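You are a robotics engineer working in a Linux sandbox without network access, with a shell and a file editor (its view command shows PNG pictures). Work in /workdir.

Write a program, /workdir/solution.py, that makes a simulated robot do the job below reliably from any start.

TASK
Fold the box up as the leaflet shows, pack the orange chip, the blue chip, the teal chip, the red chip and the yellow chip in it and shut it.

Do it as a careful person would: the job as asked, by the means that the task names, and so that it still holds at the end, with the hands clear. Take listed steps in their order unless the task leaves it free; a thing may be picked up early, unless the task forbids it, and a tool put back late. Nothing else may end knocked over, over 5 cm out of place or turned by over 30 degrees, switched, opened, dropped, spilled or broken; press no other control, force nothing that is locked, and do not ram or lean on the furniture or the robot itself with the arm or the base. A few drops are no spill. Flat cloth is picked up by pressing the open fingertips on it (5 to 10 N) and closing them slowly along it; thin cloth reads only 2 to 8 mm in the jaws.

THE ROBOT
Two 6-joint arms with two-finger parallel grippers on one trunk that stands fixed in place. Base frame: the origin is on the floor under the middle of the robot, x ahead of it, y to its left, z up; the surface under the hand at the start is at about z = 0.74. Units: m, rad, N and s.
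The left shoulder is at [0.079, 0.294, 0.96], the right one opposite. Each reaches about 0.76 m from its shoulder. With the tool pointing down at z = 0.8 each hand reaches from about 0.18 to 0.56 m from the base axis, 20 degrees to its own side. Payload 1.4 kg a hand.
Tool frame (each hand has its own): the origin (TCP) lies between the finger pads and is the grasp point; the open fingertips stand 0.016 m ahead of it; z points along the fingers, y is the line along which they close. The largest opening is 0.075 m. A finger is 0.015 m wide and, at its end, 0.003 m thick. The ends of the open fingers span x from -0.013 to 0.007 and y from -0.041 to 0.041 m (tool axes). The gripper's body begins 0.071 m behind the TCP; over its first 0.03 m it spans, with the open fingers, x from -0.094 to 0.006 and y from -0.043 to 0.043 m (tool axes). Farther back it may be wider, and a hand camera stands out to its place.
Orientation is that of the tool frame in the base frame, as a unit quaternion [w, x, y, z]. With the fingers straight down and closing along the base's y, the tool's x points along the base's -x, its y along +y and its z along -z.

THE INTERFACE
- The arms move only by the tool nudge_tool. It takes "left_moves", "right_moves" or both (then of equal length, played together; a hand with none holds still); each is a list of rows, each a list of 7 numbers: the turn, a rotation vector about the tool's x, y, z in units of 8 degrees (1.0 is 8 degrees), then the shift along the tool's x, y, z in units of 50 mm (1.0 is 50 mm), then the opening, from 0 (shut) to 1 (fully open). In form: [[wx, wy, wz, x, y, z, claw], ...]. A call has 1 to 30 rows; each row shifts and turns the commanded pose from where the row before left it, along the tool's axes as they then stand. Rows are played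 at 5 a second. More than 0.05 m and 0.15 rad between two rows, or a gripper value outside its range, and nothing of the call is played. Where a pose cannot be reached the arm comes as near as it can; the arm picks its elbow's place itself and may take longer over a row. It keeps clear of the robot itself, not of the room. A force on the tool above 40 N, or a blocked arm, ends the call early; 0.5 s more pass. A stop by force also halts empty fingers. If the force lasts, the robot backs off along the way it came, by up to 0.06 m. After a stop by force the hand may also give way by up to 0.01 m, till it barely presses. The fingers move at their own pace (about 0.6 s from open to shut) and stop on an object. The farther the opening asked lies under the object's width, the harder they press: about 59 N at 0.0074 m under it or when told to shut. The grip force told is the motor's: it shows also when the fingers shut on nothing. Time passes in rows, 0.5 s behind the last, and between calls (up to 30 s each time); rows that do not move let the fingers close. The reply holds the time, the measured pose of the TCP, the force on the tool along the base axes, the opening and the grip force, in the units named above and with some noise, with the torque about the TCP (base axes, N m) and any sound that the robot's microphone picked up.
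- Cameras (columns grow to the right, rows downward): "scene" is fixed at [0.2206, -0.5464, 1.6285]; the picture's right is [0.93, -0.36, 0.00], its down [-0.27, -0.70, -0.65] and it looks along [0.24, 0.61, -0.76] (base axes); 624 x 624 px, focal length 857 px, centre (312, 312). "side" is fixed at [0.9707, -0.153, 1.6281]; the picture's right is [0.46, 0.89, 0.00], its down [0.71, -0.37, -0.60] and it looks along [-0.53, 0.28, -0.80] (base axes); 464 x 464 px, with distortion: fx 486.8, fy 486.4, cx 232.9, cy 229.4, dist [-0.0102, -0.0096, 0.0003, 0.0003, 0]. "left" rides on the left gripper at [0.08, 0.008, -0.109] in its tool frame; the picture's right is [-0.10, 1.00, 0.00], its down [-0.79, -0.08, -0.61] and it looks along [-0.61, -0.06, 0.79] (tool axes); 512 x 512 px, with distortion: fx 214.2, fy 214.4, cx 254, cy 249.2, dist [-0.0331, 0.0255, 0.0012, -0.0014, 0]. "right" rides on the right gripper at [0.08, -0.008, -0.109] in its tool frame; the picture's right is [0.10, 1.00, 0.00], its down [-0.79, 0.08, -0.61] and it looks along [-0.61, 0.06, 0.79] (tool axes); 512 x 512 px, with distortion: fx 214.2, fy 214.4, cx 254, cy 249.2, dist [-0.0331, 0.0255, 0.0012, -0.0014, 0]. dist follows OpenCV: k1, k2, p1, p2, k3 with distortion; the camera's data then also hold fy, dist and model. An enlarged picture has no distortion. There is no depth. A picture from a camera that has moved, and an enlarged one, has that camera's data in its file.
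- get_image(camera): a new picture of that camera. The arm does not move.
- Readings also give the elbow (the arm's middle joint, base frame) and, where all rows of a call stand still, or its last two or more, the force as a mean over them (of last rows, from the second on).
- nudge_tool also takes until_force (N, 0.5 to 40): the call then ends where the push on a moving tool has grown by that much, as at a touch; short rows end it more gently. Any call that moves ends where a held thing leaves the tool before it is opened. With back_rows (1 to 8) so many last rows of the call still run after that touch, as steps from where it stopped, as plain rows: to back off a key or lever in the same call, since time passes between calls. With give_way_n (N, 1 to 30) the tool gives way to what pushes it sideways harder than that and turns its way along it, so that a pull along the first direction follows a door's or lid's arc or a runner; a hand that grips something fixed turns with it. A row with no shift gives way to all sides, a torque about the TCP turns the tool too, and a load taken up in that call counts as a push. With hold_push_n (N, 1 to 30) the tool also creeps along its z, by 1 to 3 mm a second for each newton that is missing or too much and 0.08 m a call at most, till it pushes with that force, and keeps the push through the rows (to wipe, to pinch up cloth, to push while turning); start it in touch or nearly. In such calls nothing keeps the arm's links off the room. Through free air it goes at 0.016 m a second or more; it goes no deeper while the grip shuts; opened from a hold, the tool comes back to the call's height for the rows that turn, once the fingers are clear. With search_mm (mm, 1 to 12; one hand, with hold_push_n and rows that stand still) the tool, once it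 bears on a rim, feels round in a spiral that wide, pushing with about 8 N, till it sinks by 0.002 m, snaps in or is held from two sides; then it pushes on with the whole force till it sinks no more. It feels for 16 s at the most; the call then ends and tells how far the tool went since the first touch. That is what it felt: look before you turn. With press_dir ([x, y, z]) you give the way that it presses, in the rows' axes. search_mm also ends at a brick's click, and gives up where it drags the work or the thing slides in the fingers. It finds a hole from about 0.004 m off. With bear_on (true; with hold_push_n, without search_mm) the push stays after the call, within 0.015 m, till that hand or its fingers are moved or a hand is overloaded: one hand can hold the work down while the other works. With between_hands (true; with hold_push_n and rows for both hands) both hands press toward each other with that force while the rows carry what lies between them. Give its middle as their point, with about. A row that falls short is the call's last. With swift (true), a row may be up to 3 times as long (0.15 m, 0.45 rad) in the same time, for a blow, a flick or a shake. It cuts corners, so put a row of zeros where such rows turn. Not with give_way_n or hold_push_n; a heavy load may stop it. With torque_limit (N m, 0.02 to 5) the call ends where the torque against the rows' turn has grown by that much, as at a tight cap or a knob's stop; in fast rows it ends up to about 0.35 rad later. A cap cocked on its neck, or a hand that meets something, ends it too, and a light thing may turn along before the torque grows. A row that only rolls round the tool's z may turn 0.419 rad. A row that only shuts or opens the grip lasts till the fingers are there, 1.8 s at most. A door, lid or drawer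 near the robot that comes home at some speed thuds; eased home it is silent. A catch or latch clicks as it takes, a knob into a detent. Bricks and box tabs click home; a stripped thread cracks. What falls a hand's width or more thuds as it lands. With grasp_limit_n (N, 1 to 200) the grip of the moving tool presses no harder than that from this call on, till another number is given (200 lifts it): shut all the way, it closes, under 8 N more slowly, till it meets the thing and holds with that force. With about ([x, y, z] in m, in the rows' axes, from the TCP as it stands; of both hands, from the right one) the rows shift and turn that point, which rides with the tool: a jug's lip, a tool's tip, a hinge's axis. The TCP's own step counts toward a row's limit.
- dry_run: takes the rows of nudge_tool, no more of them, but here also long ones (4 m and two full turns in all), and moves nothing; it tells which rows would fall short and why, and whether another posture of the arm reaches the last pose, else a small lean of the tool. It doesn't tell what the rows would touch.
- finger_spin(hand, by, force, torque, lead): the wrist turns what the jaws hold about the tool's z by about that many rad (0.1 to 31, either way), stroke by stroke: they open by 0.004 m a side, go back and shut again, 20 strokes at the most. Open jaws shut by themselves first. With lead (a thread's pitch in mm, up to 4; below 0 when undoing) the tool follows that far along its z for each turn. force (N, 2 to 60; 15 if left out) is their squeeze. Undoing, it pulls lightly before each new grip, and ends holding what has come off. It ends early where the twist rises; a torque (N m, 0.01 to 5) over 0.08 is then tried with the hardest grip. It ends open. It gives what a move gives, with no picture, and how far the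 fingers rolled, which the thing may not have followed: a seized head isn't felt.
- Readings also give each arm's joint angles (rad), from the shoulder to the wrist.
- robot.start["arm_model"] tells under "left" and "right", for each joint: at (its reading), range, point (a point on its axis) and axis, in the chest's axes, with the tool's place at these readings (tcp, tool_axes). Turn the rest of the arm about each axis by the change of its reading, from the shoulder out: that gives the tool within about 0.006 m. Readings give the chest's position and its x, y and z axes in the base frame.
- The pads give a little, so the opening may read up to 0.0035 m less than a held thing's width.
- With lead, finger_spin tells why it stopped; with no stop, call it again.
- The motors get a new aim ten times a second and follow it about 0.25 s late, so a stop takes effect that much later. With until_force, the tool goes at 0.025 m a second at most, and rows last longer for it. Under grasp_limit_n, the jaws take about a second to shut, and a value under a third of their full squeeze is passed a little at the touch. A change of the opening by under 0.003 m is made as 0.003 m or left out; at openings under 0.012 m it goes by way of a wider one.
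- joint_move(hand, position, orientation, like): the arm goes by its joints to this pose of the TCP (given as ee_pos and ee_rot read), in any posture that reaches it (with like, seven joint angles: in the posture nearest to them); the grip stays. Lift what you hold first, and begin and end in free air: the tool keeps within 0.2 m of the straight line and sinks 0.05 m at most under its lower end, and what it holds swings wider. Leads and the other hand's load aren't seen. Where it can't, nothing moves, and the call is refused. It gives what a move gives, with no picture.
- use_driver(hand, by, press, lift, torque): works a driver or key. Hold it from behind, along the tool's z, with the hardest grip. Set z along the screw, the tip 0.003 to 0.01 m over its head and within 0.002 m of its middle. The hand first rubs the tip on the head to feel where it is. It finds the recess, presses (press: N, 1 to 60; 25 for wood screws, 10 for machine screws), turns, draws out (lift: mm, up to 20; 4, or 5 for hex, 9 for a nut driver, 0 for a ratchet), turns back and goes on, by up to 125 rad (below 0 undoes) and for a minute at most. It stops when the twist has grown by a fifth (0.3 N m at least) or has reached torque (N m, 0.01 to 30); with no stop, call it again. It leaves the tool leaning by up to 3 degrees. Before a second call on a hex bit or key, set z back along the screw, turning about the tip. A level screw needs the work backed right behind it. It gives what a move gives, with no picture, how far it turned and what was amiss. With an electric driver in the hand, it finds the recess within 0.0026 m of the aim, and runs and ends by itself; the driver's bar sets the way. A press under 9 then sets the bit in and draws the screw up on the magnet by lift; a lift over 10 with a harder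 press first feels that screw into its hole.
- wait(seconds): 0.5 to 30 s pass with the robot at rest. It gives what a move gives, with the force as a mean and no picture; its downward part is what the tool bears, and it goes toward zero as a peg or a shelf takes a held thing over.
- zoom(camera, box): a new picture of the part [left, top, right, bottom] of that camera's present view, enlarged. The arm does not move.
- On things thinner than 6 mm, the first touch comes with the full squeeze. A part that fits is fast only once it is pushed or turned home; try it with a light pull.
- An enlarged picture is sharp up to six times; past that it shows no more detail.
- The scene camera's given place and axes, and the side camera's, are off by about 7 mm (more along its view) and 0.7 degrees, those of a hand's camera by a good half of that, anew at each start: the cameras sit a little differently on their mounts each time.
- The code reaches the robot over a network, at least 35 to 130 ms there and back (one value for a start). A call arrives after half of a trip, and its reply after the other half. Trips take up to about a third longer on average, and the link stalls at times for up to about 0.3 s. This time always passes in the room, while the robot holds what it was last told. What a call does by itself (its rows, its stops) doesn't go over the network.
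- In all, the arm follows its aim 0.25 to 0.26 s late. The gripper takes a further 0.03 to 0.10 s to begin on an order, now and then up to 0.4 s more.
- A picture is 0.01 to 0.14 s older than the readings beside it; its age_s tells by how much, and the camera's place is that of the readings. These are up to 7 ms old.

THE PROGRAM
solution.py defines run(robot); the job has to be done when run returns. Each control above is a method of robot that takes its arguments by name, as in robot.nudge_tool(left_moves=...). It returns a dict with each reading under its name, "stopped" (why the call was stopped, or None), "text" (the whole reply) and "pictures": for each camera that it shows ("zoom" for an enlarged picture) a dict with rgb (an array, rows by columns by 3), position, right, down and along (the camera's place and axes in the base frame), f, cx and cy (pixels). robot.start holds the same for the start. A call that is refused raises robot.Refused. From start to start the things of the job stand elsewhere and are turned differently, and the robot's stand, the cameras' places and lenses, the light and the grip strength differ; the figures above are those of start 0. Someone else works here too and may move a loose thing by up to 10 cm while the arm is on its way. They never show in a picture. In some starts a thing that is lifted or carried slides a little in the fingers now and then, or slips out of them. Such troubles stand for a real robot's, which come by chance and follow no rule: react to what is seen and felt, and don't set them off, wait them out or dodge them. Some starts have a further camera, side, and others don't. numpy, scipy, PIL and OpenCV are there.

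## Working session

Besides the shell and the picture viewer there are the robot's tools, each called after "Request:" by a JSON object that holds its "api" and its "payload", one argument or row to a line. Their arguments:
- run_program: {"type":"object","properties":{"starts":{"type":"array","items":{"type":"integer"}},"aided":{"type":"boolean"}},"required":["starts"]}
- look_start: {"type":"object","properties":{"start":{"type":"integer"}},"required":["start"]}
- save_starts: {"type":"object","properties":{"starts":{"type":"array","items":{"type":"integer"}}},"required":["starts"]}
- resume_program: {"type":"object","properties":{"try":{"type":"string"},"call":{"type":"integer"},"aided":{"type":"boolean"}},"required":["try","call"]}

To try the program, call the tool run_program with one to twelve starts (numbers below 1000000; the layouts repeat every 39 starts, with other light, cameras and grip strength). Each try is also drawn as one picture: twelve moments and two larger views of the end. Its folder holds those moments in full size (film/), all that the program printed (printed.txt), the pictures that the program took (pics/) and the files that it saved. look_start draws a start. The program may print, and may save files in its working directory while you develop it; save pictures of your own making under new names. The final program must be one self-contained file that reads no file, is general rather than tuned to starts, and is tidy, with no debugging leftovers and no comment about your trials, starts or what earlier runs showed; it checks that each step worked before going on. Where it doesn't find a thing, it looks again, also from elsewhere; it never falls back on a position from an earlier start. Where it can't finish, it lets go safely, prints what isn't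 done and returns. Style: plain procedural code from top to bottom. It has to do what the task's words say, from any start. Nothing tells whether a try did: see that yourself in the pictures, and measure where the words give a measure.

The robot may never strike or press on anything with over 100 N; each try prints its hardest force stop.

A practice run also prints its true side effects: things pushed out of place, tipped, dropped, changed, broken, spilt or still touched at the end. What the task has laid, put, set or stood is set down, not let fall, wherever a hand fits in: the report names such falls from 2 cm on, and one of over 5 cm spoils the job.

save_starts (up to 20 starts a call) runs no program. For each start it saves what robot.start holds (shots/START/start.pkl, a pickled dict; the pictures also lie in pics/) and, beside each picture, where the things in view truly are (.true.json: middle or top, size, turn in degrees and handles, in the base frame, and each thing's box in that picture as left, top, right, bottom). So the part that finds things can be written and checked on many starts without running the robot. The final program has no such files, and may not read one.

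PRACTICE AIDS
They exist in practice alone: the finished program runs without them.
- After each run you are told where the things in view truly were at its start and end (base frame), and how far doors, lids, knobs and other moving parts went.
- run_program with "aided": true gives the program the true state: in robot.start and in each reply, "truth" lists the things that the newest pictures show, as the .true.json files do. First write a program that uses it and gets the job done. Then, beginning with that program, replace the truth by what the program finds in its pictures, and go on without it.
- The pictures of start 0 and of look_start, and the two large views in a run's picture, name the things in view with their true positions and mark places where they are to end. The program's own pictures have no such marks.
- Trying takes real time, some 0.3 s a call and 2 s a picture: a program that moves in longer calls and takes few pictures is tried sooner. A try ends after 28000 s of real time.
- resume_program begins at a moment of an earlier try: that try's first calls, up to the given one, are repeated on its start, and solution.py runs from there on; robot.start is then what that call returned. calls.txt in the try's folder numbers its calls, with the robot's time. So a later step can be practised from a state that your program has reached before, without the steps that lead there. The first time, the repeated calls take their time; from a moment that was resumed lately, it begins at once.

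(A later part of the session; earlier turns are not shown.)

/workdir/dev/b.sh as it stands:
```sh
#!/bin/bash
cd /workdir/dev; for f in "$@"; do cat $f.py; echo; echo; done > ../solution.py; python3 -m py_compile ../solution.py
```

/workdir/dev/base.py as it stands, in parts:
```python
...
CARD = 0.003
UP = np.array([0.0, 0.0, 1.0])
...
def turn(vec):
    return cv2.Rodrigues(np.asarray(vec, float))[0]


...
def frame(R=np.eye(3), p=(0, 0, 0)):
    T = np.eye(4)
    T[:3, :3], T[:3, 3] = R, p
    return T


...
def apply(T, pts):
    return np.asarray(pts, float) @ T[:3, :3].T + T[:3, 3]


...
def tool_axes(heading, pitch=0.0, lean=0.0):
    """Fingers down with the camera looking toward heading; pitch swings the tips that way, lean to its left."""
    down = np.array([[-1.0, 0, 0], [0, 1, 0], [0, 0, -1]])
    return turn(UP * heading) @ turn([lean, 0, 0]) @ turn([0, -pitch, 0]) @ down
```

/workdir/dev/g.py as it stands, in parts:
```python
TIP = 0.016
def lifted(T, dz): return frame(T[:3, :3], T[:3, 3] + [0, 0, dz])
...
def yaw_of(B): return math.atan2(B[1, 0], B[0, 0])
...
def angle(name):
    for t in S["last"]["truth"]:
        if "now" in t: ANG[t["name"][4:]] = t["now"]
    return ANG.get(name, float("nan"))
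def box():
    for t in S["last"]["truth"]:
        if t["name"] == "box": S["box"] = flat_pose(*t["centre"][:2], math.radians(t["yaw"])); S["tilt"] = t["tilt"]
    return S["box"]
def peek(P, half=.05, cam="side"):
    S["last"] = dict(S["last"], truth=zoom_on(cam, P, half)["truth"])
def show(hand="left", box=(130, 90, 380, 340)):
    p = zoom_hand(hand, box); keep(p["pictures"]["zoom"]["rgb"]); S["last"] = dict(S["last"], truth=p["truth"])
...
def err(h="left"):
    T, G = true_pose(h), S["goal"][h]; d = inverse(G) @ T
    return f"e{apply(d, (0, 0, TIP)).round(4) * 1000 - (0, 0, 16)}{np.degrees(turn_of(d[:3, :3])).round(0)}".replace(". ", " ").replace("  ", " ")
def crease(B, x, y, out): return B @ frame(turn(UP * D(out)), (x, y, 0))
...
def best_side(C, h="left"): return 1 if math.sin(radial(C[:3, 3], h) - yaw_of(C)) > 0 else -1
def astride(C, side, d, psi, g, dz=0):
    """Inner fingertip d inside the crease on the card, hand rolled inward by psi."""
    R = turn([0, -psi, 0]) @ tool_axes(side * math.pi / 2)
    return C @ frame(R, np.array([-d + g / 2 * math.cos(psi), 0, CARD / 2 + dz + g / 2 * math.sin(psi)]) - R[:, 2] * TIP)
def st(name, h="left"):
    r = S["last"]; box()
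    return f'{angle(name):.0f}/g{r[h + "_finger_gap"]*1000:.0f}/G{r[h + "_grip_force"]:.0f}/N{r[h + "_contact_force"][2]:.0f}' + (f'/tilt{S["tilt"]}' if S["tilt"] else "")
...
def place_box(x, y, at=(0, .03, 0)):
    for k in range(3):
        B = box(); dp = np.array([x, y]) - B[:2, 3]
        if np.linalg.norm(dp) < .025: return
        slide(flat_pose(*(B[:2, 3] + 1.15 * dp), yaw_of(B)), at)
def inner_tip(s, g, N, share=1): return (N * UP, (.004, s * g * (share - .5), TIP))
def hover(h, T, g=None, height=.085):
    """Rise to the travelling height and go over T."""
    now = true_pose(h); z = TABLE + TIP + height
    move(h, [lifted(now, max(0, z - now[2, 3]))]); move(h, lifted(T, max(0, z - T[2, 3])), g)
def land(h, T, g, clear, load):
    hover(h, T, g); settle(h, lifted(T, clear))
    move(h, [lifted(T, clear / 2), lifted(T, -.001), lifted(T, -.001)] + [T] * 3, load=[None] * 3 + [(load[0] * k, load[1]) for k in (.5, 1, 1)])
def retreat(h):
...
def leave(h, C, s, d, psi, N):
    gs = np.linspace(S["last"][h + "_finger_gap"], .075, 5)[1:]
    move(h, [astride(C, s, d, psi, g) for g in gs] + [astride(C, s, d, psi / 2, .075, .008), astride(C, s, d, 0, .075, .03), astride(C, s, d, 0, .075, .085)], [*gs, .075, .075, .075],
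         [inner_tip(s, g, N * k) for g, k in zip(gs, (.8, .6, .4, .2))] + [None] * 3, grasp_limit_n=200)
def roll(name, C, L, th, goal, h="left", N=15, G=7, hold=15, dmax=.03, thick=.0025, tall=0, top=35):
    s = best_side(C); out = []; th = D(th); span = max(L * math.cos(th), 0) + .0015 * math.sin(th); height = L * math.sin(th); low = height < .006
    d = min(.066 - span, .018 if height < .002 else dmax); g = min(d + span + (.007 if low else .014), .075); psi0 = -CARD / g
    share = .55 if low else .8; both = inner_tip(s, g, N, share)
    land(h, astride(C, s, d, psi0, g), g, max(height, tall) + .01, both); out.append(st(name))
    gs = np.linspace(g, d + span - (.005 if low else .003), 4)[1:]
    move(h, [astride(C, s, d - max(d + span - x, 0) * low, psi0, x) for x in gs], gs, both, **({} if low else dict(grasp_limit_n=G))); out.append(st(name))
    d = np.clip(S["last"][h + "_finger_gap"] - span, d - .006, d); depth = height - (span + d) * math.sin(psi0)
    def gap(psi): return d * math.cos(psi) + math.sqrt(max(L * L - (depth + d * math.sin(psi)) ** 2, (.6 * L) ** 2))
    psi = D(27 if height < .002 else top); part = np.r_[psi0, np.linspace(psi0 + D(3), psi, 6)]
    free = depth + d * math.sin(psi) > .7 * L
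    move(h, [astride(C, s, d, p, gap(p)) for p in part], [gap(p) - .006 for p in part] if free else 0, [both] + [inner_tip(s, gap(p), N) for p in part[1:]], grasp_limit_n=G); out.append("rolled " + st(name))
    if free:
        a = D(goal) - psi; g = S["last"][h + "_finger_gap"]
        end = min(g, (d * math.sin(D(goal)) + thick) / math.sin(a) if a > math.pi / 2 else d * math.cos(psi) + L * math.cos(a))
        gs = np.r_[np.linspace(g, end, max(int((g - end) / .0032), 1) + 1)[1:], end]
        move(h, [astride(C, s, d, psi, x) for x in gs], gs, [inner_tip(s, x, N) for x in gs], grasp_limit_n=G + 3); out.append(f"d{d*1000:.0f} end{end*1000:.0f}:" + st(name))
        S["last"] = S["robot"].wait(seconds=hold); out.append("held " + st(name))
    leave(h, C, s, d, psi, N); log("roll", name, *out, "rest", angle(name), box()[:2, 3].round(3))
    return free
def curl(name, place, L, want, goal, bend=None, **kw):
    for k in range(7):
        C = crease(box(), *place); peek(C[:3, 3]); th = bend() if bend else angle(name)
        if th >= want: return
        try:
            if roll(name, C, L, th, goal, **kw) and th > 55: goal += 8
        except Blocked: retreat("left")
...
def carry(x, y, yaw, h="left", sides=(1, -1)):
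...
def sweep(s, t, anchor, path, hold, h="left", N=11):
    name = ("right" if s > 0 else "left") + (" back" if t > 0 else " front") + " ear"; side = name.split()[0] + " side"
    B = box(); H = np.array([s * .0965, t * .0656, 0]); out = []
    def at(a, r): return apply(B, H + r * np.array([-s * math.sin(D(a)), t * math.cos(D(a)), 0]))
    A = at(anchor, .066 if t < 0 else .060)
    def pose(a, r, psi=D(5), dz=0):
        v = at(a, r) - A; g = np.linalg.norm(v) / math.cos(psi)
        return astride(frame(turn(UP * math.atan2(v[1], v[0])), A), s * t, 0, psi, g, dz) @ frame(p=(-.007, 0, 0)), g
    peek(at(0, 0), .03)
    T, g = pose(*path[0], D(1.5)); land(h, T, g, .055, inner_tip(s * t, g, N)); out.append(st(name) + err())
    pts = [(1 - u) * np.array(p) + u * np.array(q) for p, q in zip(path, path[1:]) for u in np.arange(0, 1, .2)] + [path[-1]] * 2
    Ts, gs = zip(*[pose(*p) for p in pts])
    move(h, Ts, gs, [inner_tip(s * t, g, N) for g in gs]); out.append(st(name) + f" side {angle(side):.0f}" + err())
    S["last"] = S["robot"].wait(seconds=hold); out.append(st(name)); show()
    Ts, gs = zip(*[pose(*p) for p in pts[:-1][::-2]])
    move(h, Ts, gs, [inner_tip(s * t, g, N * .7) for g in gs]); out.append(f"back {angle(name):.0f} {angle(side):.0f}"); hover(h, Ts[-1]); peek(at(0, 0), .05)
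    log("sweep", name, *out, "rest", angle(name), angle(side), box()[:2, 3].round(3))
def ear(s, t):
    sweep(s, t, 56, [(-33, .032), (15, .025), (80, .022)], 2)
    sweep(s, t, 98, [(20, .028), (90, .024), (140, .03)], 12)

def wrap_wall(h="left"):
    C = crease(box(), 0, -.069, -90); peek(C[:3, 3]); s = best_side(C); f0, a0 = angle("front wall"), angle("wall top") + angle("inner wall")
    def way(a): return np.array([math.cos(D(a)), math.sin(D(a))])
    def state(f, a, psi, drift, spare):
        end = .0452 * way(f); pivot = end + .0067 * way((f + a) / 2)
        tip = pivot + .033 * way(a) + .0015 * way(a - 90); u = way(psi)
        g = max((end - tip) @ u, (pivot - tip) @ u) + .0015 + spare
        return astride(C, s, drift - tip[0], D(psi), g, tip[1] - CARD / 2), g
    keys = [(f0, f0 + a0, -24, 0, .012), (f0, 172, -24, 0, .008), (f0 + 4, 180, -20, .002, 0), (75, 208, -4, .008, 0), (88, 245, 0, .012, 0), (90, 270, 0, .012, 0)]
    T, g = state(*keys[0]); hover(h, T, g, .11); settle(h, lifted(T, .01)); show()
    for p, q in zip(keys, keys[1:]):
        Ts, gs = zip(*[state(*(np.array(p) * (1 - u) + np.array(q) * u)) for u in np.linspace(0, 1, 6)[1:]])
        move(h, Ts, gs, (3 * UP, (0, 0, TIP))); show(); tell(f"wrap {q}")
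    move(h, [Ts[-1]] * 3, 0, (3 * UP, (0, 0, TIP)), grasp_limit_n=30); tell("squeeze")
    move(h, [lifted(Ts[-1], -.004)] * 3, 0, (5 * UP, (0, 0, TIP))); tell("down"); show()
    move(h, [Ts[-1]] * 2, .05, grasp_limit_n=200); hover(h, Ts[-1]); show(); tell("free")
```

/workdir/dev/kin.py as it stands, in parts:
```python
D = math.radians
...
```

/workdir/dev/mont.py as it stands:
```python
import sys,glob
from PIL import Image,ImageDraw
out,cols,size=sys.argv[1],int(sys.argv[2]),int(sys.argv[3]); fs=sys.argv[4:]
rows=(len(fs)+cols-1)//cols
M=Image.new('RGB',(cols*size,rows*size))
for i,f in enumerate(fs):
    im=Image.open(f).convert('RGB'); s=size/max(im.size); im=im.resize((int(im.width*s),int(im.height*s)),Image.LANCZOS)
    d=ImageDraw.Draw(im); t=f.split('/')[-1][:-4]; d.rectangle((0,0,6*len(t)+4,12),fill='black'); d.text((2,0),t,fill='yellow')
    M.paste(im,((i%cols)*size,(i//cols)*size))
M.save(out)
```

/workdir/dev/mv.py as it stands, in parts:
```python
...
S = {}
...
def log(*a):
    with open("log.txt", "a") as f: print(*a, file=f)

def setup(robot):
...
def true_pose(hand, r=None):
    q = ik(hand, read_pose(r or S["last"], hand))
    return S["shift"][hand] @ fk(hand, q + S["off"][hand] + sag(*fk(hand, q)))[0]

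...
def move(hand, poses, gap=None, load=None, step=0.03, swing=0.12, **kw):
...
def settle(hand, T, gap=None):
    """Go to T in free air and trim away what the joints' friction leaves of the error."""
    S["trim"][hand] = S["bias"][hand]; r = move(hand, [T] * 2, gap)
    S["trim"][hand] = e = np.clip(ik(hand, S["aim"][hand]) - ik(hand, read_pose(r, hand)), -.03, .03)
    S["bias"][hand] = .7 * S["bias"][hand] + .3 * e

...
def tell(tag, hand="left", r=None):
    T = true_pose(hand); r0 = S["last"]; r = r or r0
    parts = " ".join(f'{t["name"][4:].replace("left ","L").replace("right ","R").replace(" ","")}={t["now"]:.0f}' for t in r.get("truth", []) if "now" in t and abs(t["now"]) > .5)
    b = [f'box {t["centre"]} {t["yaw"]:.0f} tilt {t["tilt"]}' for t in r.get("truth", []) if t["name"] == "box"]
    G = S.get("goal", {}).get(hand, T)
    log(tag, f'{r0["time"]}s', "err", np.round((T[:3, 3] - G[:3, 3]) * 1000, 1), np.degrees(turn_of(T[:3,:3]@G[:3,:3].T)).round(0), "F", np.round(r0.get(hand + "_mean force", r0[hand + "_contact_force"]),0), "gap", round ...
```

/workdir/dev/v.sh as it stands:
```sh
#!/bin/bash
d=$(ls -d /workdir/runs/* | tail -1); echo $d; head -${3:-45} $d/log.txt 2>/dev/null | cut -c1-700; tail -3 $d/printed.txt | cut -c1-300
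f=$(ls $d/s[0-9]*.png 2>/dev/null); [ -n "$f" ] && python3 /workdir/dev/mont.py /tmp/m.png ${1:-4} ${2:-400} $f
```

```bash
cd /workdir; dev/v.sh 4 400
```

```text
/workdir/runs/039_start12
box [0.346 0.259] 6.000000000000001
roll right side 1/g70/G0/N23 1/g60/G8/N22 rolled 4/g46/G0/N21 rest 4.3 [0.349 0.259]
roll right side 4/g74/G0/N24 6/g62/G8/N22 rolled 58/g53/G5/N20 rest 24.7 [0.35  0.259]
roll right side 25/g74/G0/N23 26/g68/G11/N21 rolled 83/g50/G5/N19 d24 end17:63/g38/G10/N15 held 63/g38/G9/N16 rest 39.4 [0.329 0.259]
roll right side 39/g74/G0/N24 46/g64/G2/N22 rolled 104/g44/G0/N26 d28 end19:135/g20/G4/N14 held 136/g20/G3/N13 rest 81.0 [0.333 0.259]
carried 0.0025 [0.371 0.392] -44
roll left side 0/g70/G0/N20 0/g60/G7/N21 rolled 38/g55/G6/N22 rest 13.6 [0.368 0.394]
roll left side 14/g74/G0/N24 14/g64/G6/N23 rolled 68/g52/G5/N20 rest 30.4 [0.365 0.397]
roll left side 30/g74/G0/N21 30/g63/G6/N20 rolled 92/g43/G1/N19 d24 end16:123/g17/G0/N18 held 124/g17/G0/N18 rest 73.0 [0.363 0.398]
sweep right back ear -1/g67/G0/N18e[2.5 2.9 4.1][ 0 1 -0.] 105/g41/G0/N18 side 90e[4.1 1.8 4.2][-0 0 -2.] 105/g41/G0/N17 back 58 80 rest 58.1 79.6 [0.363 0.397]
sweep right back ear 58/g60/G0/N16e[1.1 3.1 3.9][-1 0 0.] 142/g43/G0/N17 side 76e[6.2 4.4 3.5][-2 1 -2.] 142/g43/G0/N16 back 85 75 rest 84.7 74.7 [0.364 0.397]
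sweep left back ear 0/g67/G0/N15e[2.3 0.5 3.7][0 0 0.] 109/g41/G0/N17 side 87e[ 1.6 -1.6 3.6][1 0 2.] 109/g41/G0/N17 back 60 71 rest 60.4 71.1 [0.364 0.396]
sweep left back ear 60/g60/G0/N17e[ 1.7 -0.5 2.9][-0 0 0.] 145/g43/G0/N16 side 65e[ 2.8 -2  3.3][1 1 2.] 145/g43/G0/N16 back 86 64 rest 86.3 63.7 [0.364 0.396]
carried 0.0025 [0.384 0.285] 20
sweep right front ear -0/g72/G0/N17e[0.9 5.6 2.7][-2 1 1.] -2/g47/G0/N16 side 31e[-0.8 3.7 3.3][-1 -0 2.] -2/g47/G0/N18 back -1 13 rest -1.1 30.6 [0.369 0.286]
sweep right front ear -1/g67/G0/N17e[-0.6 -3.9 3 ][ 0 -0 0.] -1/g48/G0/N17 side 31e[ 3.6 -2.7 2.6][0 1 1.] -1/g48/G0/N16 back -1 31 rest -1.0 30.8 [0.369 0.285]
sweep left front ear 0/g73/G0/N18e[ 2.7 -3.9 1.5][ 1 1 -0.] 110/g47/G0/N20 side 90e[ 0.8 -2.9 2.1][ 0 1 -2.] 111/g47/G0/N20 back 61 73 rest 60.9 73.4 [0.368 0.285]
sweep left front ear 61/g66/G0/N16e[ 1.6 -1.5 1.8][ 0 0 -0.] 145/g48/G0/N18 side 64e[1.6 2.1 1.9][-1 0 -1.] 145/g49/G0/N16 back 87 63 rest 86.7 62.6 [0.367 0.283]
roll inner wall -0/g73/G0/N22 0/g64/G16/N22 rolled -1/g51/G0/N17 rest -1.1 [0.368 0.281]
roll inner wall -1/g75/G0/N23 -1/g64/G15/N21 rolled -1/g54/G0/N20 rest -1.2 [0.369 0.279]
roll inner wall -1/g75/G0/N22 -1/g64/G14/N23 rolled 15/g59/G8/N22 rest -0.9 [0.37  0.277]
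roll inner wall -1/g74/G0/N23 -0/g64/G16/N23 rolled 14/g54/G4/N16 rest 0.6 [0.369 0.281]
roll inner wall 1/g74/G0/N23 1/g67/G12/N23 rolled 14/g51/G5/N16 rest 1.7 [0.37  0.279]
roll inner wall 2/g75/G0/N23 2/g67/G11/N23 rolled 13/g39/G0/N18 d23 end18:8/g18/G0/N18 held 8/g18/G0/N18 rest 2.8 [0.372 0.277]
roll inner wall 3/g64/G0/N20 3/g50/G0/N21 rolled 5/g45/G0/N18 d30 end20:9/g20/G0/N16 held 9/g20/G0/N16 rest 2.8 [0.375 0.274]
top 76.6
roll front wall 0/g75/G1/N22 -0/g64/G13/N19 rolled -0/g44/G8/N10 rest -0.1 [0.36  0.326]
roll front wall -2/g74/G0/N25 -0/g62/G6/N24 rolled 0/g37/G0/N12 rest 0.0 [0.361 0.328]
roll front wall -2/g74/G0/N25 -0/g63/G8/N23 rolled 0/g31/G0/N9 rest 0.0 [0.362 0.328]
roll front wall -2/g74/G0/N27 -0/g62/G7/N25 rolled 0/g38/G0/N13 rest 0.0 [0.365 0.328]
roll front wall -2/g74/G0/N26 -0/g62/G4/N24 rolled 0/g35/G0/N12 rest 0.0 [0.366 0.327]
roll front wall -2/g74/G0/N25 -0/g63/G6/N22 rolled 0/g38/G0/N13 rest 0.0 [0.367 0.328]
roll front wall -2/g74/G0/N26 -0/g62/G5/N23 rolled 0/g36/G0/N11 rest 0.0 [0.369 0.328]
```

```bash
cd /workdir/dev
python3 - <<'E'
s=open('g.py').read()
s=s.replace('''def land(h, T, g, clear, load):
    hover(h, T, g); settle(h, lifted(T, clear))
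    move(h, [lifted(T, clear / 2), lifted(T, -.001), lifted(T, -.001)] + [T] * 3, load=[None] * 3 + [(load[0] * k, load[1]) for k in (.5, 1, 1)])''','''def shifted(T, v): return frame(T[:3, :3], T[:3, 3] + v)
def land(h, T, g, clear, load, wide=np.zeros(3)):
    W = shifted(T, wide); hover(h, W, g)
    if wide.any(): move(h, lifted(W, .012), step=.02)
    settle(h, lifted(T, .007))
    move(h, [lifted(T, -.001)] * 2 + [T] * 3, load=[None] * 2 + [(load[0] * k, load[1]) for k in (.5, 1, 1)])''')
s=s.replace('''g, max(height, tall) + .01, both);''','''g, 0, both, C[:3, 0] * .01 * (height > .002));''')
s=s.replace('''land(h, T, g, .055, inner_tip(s * t, g, N));''','''land(h, T, g, .055, inner_tip(s * t, g, N), T[:3, 1] * np.sign(T[:3, 1] @ (T[:3, 3] - A)) * .012 * (path[0][0] < 0));''')
s=s.replace('''psi = D(27 if height < .002 else top); part = np.r_[psi0, np.linspace(psi0 + D(3), psi, 6)]
    free = depth + d * math.sin(psi) > .7 * L''','''psi = D(27 if height < .002 else top if height < .018 else top + 5); part = np.r_[psi0, psi0, np.linspace(psi0 + D(4), psi, int((psi - psi0) / .14) + 1)]
    free = depth + d * math.sin(psi) > .7 * L''')
s=s.replace('''[both] + [inner_tip(s, gap(p), N) for p in part[1:]], grasp_limit_n=G); out.append("rolled " + st(name))
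    if free:''','''[both] * 2 + [inner_tip(s, gap(p), N) for p in part[2:]], grasp_limit_n=G, swing=.145); out.append("rolled " + st(name))
    free = free and S["last"][h + "_grip_force"] < 3.5
    if free:''')
s=s.replace("S[\"last\"] = S[\"robot\"].wait(seconds=hold); out.append(st(name)); show()","S[\"last\"] = S[\"robot\"].wait(seconds=hold); out.append(st(name))")
s=s[:s.index('def wrap_wall')]+'''
def way(a): return np.array([math.cos(D(a)), math.sin(D(a))])
def press(h, P, heading, pitch, lean, N):
    R = tool_axes(heading, pitch, lean); T = frame(R, P - R @ (.005, 0, TIP))
    land(h, T, 0, 0, (N * UP, (.005, 0, TIP)))
def wrap_wall(h="right"):
    B = box(); C = crease(B, 0, -.069, -90); peek(C[:3, 3]); s = best_side(C, h); top = angle("wall top")
    press("left", apply(B, (-.01, .033, CARD / 2)), yaw_of(B), D(10), D(-33), 14); tell("anchor")
    def pose(x, z, psi, g):
        R = turn([0, -D(psi), 0]) @ tool_axes(s * math.pi / 2, D(30))
        return C @ frame(R, np.array([x - g / 2 * math.cos(D(psi)), 0, z - g / 2 * math.sin(D(psi))]) - R @ (.005, 0, TIP))
    def go(keys, n, tag, **kw):
        keys = [S["key"]] + keys; S["key"] = keys[-1]
        pts = [np.array(p) * (1 - u) + np.array(q) * u for p, q in zip(keys, keys[1:]) for u in np.arange(1, n + 1) / n]
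        move(h, [pose(*p) for p in pts], [p[3] for p in pts], **kw); show(h, (110, 90, 400, 380)); tell(tag, h)
    def pair(O, I): v = np.array(O) - I; return (*O, math.degrees(math.atan2(v[1], v[0])), np.linalg.norm(v))
    k = S["key"] = (.058 + .048 * max(way(top)[0], 0), .007, -25, .075)
    hover(h, pose(*k), .075, .12); settle(h, pose(*k))
    go([(*(.047 * way(a + 8)), -25, .075) for a in (0, 10, 20, 30)], 2, "lift")
    go([(.02, .03, -25, .075), (-.001, .03, -36, .075)], 4, "up")
    go([pair((-.001, .03), (-.037, .06)), pair((-.001, .026), (-.036, .045))], 4, "press")
    go([pair((0, .02), (-.032, .029))], 4, "215")
    go([pair((.001, .0145), (-.0216, .0168))], 4, "245")
    go([(.0015, .012, 0, .012)], 3, "270")
    T = pose(.0015, .012, 0, .0097)
    move(h, [T] * 3, 0, grasp_limit_n=30); tell("squeeze", h)
    move(h, [T] * 2, .05, grasp_limit_n=200); hover(h, T); show(h); tell("free", h)
    move("left", true_pose("left")); hover("left", true_pose("left"))
'''
open('g.py','w').write(s)
E
cat > e5.py <<'E'
def run(robot):
    setup(robot); box()
    place_box(.345, .25); curl("right side", (.0965, 0, 0), .045, 79, 155)
    carry(.375, .40, -45); curl("left side", (-.0965, 0, 180), .045, 79, 155)
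    ear(1, 1); ear(-1, 1)
    carry(.40, .28, 22); ear(1, -1); ear(-1, -1)
    curl("wall top", (0, -.1142, -90), .0483, 65, 135)
    peek(box()[:3, 3], .15)
E
./b.sh base kin mv g e5
```

```text
(no output)
```

Request:
{"api": "run_program", "payload": {
  "starts": [12],
  "aided": true
}}

```text
start 12: the program ran to its end; ended at 530 s after 271 calls; force stops 1, the hardest at 40 N; side effects: none; picture: runs/040_start12/film.png
truly, at the start (base frame, m): box middle [0.392, 0.09, 0.741], turned 3.0 degrees; orange chip middle [0.257, -0.189, 0.757], turned -89.0 degrees; box inside top [0.392, 0.092, 0.743], turned 3.0 degrees; blue chip middle [0.297, -0.281, 0.757], turned -94.0 degrees; teal chip middle [0.345, -0.193, 0.757], turned -92.0 degrees; red chip middle [0.385, -0.284, 0.757], turned -88.0 degrees; yellow chip middle [0.433, -0.196, 0.757], turned -95.0 degrees; chip board middle [0.343, -0.238, 0.744], turned -92.0 degrees; box left front ear middle [0.278, -0.011, 0.741], turned to -0.0 degrees (shut 90.0, open 0.0); box left side middle [0.273, 0.083, 0.741], turned to 0.0 degrees (shut 90.0, open 0.0); box front wall middle [0.397, -0.002, 0.741], turned to -0.0 degrees (shut 90.0, open 0.0); box wall top middle [0.398, -0.028, 0.741], turned to -0.0 degrees (shut 90.0, open 0.0); box inner wall middle [0.4, -0.053, 0.741], turned to 0.0 degrees (shut 90.0, open 0.0); box left back ear middle [0.268, 0.174, 0.741], turned to 0.0 degrees (shut 90.0, open 0.0); yellow cloth middle [0.461, -0.409, 0.757], its own corners [[0.449, -0.427, 0.754], [0.337, -0.405, 0.749], [0.501, -0.349, 0.741], [0.576, -0.455, 0.741]], 28% lying open; box back wall middle [0.386, 0.182, 0.741], turned to -0.0 degrees (shut 90.0, open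 0.0)
truly, at the end (base frame, m): box middle [0.403, 0.259, 0.742], turned 23.0 degrees; orange chip middle [0.257, -0.189, 0.757], turned -89.0 degrees; box inside top [0.402, 0.261, 0.743], turned 23.0 degrees; blue chip middle [0.297, -0.281, 0.757], turned -94.0 degrees; teal chip middle [0.345, -0.193, 0.757], turned -92.0 degrees; red chip middle [0.385, -0.284, 0.757], turned -88.0 degrees; yellow chip middle [0.433, -0.196, 0.757], turned -95.0 degrees; box inner wall middle [0.458, 0.127, 0.742], turned to -0.3 degrees (shut 90.0, open 0.0); box wall top middle [0.448, 0.151, 0.742], turned to 0.7 degrees (shut 90.0, open 0.0); box front wall middle [0.438, 0.175, 0.742], turned to 0.0 degrees (shut 90.0, open 0.0); box left front ear middle [0.358, 0.167, 0.772], turned to 84.7 degrees (shut 90.0, open 0.0); box right front ear middle [0.501, 0.22, 0.77], turned to 71.9 degrees (shut 90.0, open 0.0); box left side middle [0.307, 0.219, 0.763], turned to 71.6 degrees (shut 90.0, open 0.0); box right side middle [0.497, 0.299, 0.764], turned to 76.2 degrees (shut 90.0, open 0.0); chip board middle [0.343, -0.238, 0.744], turned -92.0 degrees; box left back ear middle [0.303, 0.291, 0.771], turned to 85.9 degrees (shut 90.0, open 0.0)
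truly, parts that move: box left front ear turns from 90 (shut) to 0 (open) degrees: -0 at the start, -1.4 to 143.5 on the way, 84.7 at the end; box left side turns from 90 (shut) to 0 (open) degrees: 0 at the start, 0 to 132 on the way, 71.6 at the end; box front wall turns from 90 (shut) to 0 (open) degrees: -0 at the start, -0.1 to 1 on the way, 0 at the end; box wall top turns from 90 (shut) to 0 (open) degrees: -0 at the start, -0 to 1.2 on the way, 0.7 at the end; box inner wall turns from 90 (shut) to 0 (open) degrees: 0 at the start, -0.5 to 0 on the way, -0.3 at the end; box left back ear turns from 90 (shut) to 0 (open) degrees: 0 at the start, -1.3 to 145.5 on the way, 85.9 at the end; box back wall turns from 90 (shut) to 0 (open) degrees: -0 at the start, -0.2 to 0.2 on the way, -0 at the end; box right side turns from 90 (shut) to 0 (open) degrees: 0 at the start, 0 to 137.6 on the way, 76.2 at the end
```

```bash
cd /workdir; dev/v.sh 4 400
```

```text
/workdir/runs/040_start12
box [0.344 0.258] 5.0
roll right side 0/g70/G0/N22 0/g60/G8/N21 rolled 5/g41/G0/N19 rest 5.2 [0.346 0.258]
   > stopped in row 1 (left hand): the force on the tool passed its limit at 40 N (the readings are from after the stop); the commanded pose is now the measured one
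roll right side 23/g74/G0/N20 24/g67/G9/N17 rolled 51/g43/G0/N9 d24 end15:52/g40/G10/N17 held 52/g40/G9/N17 rest 32.7 [0.31  0.258]
roll right side 33/g75/G0/N19 36/g65/G9/N22 rolled 104/g41/G0/N11 d27 end15:136/g17/G4/N6 held 138/g16/G4/N9 rest 81.9 [0.306 0.258]
carried 0.0025 [0.37  0.394] -44
roll left side 0/g70/G0/N23 0/g59/G6/N24 rolled 39/g54/G7/N26 rest 13.9 [0.366 0.396]
roll left side 14/g75/G0/N21 14/g63/G2/N21 rolled 64/g50/G5/N23 rest 29.3 [0.366 0.396]
roll left side 29/g75/G0/N22 29/g64/G0/N23 rolled 97/g40/G0/N21 d24 end14:132/g13/G0/N20 held 132/g13/G0/N20 rest 78.4 [0.364 0.397]
roll left side 78/g55/G0/N24 78/g42/G0/N23 rolled 101/g43/G0/N22 d30 end17:130/g16/G0/N18 held 130/g16/G0/N19 rest 78.8 [0.363 0.397]
   > stopped in row 9 (left hand): the held thing left the tool; the commanded pose is now the measured one
sweep right back ear -1/g67/G0/N14e[-1.8 -2.8 3 ][ 1 -1 -0.] 100/g41/G0/N14 side 92e[-3.6 -1.6 3.2][ 0 -1 -1.] 101/g41/G0/N13 back 55 82 rest 55.0 82.0 [0.382 0.385]
sweep right back ear 55/g61/G0/N13e[ 0.2 -3  3.5][ 1 0 -0.] 143/g42/G0/N13 side 76e[ 1 -0.2 3 ][ 0 0 -2.] 143/g42/G0/N13 back 85 75 rest 85.3 75.0 [0.381 0.385]
sweep left back ear -1/g68/G0/N16e[ 0.7 -2  3.9][ 1 0 -0.] 104/g40/G0/N18 side 90e[ 1.8 -1.5 3.4][0 1 1.] 105/g40/G0/N17 back 58 78 rest 58.3 77.5 [0.382 0.382]
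sweep left back ear 58/g61/G0/N18e[ 0.4 -0.8 3.4][0 0 0.] 145/g42/G0/N18 side 72e[ 2 -3.3 3.5][1 0 2.] 146/g42/G0/N17 back 87 71 rest 86.8 70.7 [0.382 0.382]
carried 0.0025 [0.39  0.282] 21
sweep right front ear -1/g72/G0/N14e[-0.5 0.1 2.6][-0 -0 -0.] 89/g46/G0/N10 side 92e[-0.9 1.5 2.7][-0 -1 3.] 89/g46/G0/N11 back 49 82 rest 48.9 82.2 [0.387 0.28 ]
sweep right front ear 44/g66/G0/N16e[-0.8 -0.8 3 ][ 0 0 -0.] 130/g48/G0/N14 side 79e[ 3.1 -4.2 3.2][1 1 1.] 131/g48/G0/N15 back 78 76 rest 77.7 76.3 [0.389 0.283]
sweep left front ear -1/g73/G0/N16e[0.7 0.1 2.3][ 0 0 -0.] 95/g47/G0/N16 side 92e[0.5 0.8 1.8][-0 0 -3.] 96/g47/G0/N16 back 52 80 rest 52.3 79.7 [0.388 0.283]
sweep left front ear 52/g66/G0/N18e[ 0.5 -0.6 2.6][ 0 0 -0.] 143/g48/G0/N19 side 73e[2 4 2.6][-1 1 -2.] 144/g48/G0/N19 back 86 72 rest 85.5 71.6 [0.388 0.282]
roll wall top 1/g73/G0/N24 1/g65/G20/N24 rolled 1/g47/G0/N22 rest 0.6 [0.39  0.279]
roll wall top 1/g75/G0/N20 1/g64/G16/N20 rolled 1/g40/G0/N16 rest 0.7 [0.392 0.276]
roll wall top 1/g75/G0/N23 1/g64/G20/N22 rolled 0/g45/G0/N22 rest 0.5 [0.393 0.273]
roll wall top 0/g74/G0/N23 1/g65/G21/N22 rolled 0/g43/G0/N20 rest 0.6 [0.396 0.269]
roll wall top 1/g75/G0/N22 1/g65/G20/N22 rolled 1/g48/G0/N23 rest 0.7 [0.398 0.266]
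roll wall top 1/g75/G0/N22 1/g65/G20/N22 rolled 1/g44/G0/N18 rest 0.6 [0.4   0.263]
roll wall top 1/g75/G0/N22 1/g65/G20/N22 rolled 1/g44/G0/N22 rest 0.7 [0.403 0.259]
```

```bash
cd /workdir; grep -n -E "wait|zoom" runs/040_start12/calls.txt | tail -11 | tr '\n' ';'
cd dev; cat > e6.py <<'E'
def run(robot):
    setup(robot); box(); h = "left"; L = .0483; N = 15
    for d in (.018, .010):
        C = crease(box(), 0, -.1142, -90); peek(C[:3, 3]); s = best_side(C); g = d + L + .007; psi0 = -CARD / g; both = inner_tip(s, g, N, .55)
        land(h, astride(C, s, d, psi0, g), g, 0, both); log(st("wall top"), err()); show(h, (170, 160, 340, 330))
        for x in (g - .0035, g - .007, g - .0105):
            move(h, [astride(C, s, d - max(d + L - x, 0), psi0, x)] * 2, x, both); log(round(x * 1000), st("wall top"), err(), S["last"]["left_contact_force"], box()[:2, 3])
        show(h, (170, 160, 340, 330)); d = S["last"][h + "_finger_gap"] - L
        for psi in (0, 3, 7, 14):
            move(h, [astride(C, s, d, D(psi), d + L)], 0, inner_tip(s, g, N), grasp_limit_n=7); log(psi, st("wall top"), err(), box()[:2, 3])
            if psi in (3, 14): show(h, (170, 160, 340, 330))
        leave(h, C, s, d, D(psi), N)
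E
./b.sh base kin mv g e6
```

```text
204:204 420.9 s zoom;210:210 442.8 s wait;214:214 447.8 s zoom;215:215 447.9 s zoom;223:223 460.8 s zoom;231:231 472.9 s zoom;239:239 484.1 s zoom;247:247 495.5 s zoom;255:255 506.8 s zoom;263:263 518.2 s zoom;271:271 529.6 s zoom;
```

Request:
{"api": "resume_program", "payload": {
  "try": "runs/040_start12",
  "call": 213,
  "aided": true
}}

```text
start 12: the program ran to its end; ended at 483 s after 36 calls; force stops 1, the hardest at 40 N; side effects: none; picture: runs/041_start12/film.png
truly, at the start (base frame, m): box middle [0.392, 0.09, 0.741], turned 3.0 degrees; orange chip middle [0.257, -0.189, 0.757], turned -89.0 degrees; box inside top [0.392, 0.092, 0.743], turned 3.0 degrees; blue chip middle [0.297, -0.281, 0.757], turned -94.0 degrees; teal chip middle [0.345, -0.193, 0.757], turned -92.0 degrees; red chip middle [0.385, -0.284, 0.757], turned -88.0 degrees; yellow chip middle [0.433, -0.196, 0.757], turned -95.0 degrees; chip board middle [0.343, -0.238, 0.744], turned -92.0 degrees; box left front ear middle [0.278, -0.011, 0.741], turned to -0.0 degrees (shut 90.0, open 0.0); box left side middle [0.273, 0.083, 0.741], turned to 0.0 degrees (shut 90.0, open 0.0); box front wall middle [0.397, -0.002, 0.741], turned to -0.0 degrees (shut 90.0, open 0.0); box wall top middle [0.398, -0.028, 0.741], turned to -0.0 degrees (shut 90.0, open 0.0); box inner wall middle [0.4, -0.053, 0.741], turned to 0.0 degrees (shut 90.0, open 0.0); box left back ear middle [0.268, 0.174, 0.741], turned to 0.0 degrees (shut 90.0, open 0.0); yellow cloth middle [0.461, -0.409, 0.757], its own corners [[0.449, -0.427, 0.754], [0.337, -0.405, 0.749], [0.501, -0.349, 0.741], [0.576, -0.455, 0.741]], 28% lying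 open; box back wall middle [0.386, 0.182, 0.741], turned to -0.0 degrees (shut 90.0, open 0.0)
truly, at the end (base frame, m): box middle [0.389, 0.281, 0.742], turned 23.0 degrees; orange chip middle [0.257, -0.189, 0.757], turned -89.0 degrees; box inside top [0.388, 0.283, 0.743], turned 23.0 degrees; blue chip middle [0.297, -0.281, 0.757], turned -94.0 degrees; teal chip middle [0.345, -0.193, 0.757], turned -92.0 degrees; red chip middle [0.385, -0.284, 0.757], turned -88.0 degrees; yellow chip middle [0.433, -0.196, 0.757], turned -95.0 degrees; box inner wall middle [0.444, 0.149, 0.742], turned to -0.1 degrees (shut 90.0, open 0.0); box wall top middle [0.434, 0.173, 0.742], turned to 0.7 degrees (shut 90.0, open 0.0); box front wall middle [0.424, 0.197, 0.742], turned to 0.0 degrees (shut 90.0, open 0.0); box right front ear middle [0.485, 0.244, 0.77], turned to 77.5 degrees (shut 90.0, open 0.0); box left front ear middle [0.344, 0.189, 0.772], turned to 85.3 degrees (shut 90.0, open 0.0); box right side middle [0.483, 0.32, 0.764], turned to 76.8 degrees (shut 90.0, open 0.0); box left side middle [0.293, 0.242, 0.763], turned to 71.6 degrees (shut 90.0, open 0.0); chip board middle [0.343, -0.238, 0.744], turned -92.0 degrees; box right back ear middle [0.434, 0.374, 0.769], turned to 84.9 degrees (shut 90.0, open 0.0)
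truly, parts that move: box left front ear turns from 90 (shut) to 0 (open) degrees: -0 at the start, -1.4 to 143.5 on the way, 85.3 at the end; box left side turns from 90 (shut) to 0 (open) degrees: 0 at the start, 0 to 132 on the way, 71.6 at the end; box front wall turns from 90 (shut) to 0 (open) degrees: -0 at the start, -0.1 to 1 on the way, 0 at the end; box wall top turns from 90 (shut) to 0 (open) degrees: -0 at the start, -0 to 13.3 on the way, 0.7 at the end; box inner wall turns from 90 (shut) to 0 (open) degrees: 0 at the start, -0.3 to 11.9 on the way, -0.1 at the end; box left back ear turns from 90 (shut) to 0 (open) degrees: 0 at the start, -1.3 to 145.5 on the way, 86.4 at the end; box back wall turns from 90 (shut) to 0 (open) degrees: -0 at the start, -0.2 to 0.2 on the way, -0 at the end; box right side turns from 90 (shut) to 0 (open) degrees: 0 at the start, 0 to 137.6 on the way, 76.8 at the end
```

```bash
cd /workdir; dev/v.sh 4 400
```

```text
/workdir/runs/041_start12
1/g73/G0/N23 e[1.9 1.2 4 ][-0 0 0.]
70 1/g70/G0/N22 e[2.5 1.7 4.5][-0 0 0.] [4.5, -1.7, 22.1] [0.388 0.281]
66 1/g69/G15/N22 e[ 1.2 -0.4 4.1][-0 -0 0.] [0.2, -2.8, 22.5] [0.388 0.281]
63 1/g66/G17/N22 e[1.3 0.3 4.2][-0 -0 0.] [-0.2, -2.2, 21.9] [0.388 0.281]
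0 3/g67/G5/N22 e[ 1.5 -1.1 3.8][ 0 -0 -0.] [0.388 0.281]
3 5/g66/G5/N22 e[ 1.5 -0.1 3.9][-0 -0 -0.] [0.388 0.281]
7 8/g66/G3/N22 e[1.7 0.2 3.7][-0 -0 -0.] [0.388 0.281]
14 13/g65/G3/N23 e[1.6 1.1 3.5][-0 -0 -0.] [0.388 0.281]
1/g65/G0/N22 e[0.8 1.3 4.3][ 0 -0 0.]
62 1/g62/G0/N22 e[-0.5 0.8 3.9][ 0 -0 -0.] [0.4, -0.6, 21.5] [0.388 0.281]
58 1/g60/G12/N21 e[0 0.7 4.5][-0 -0 -0.] [3.4, -3.0, 21.3] [0.388 0.281]
55 1/g59/G20/N21 e[-0.2 1.2 4.1][-0 -0 -0.] [3.3, -1.6, 21.4] [0.388 0.281]
0 2/g59/G5/N22 e[-0.5 -1  3.6][ 0 -1 -0.] [0.388 0.281]
3 4/g59/G5/N22 e[-0.4 -0.3 3.7][ 0 -0 -0.] [0.388 0.281]
7 7/g58/G4/N21 e[-0.3 0.5 3.5][ 0 -0 -0.] [0.388 0.281]
14 12/g58/G3/N22 e[0.1 1.5 3 ][ 0 -0 -0.] [0.388 0.281]
```

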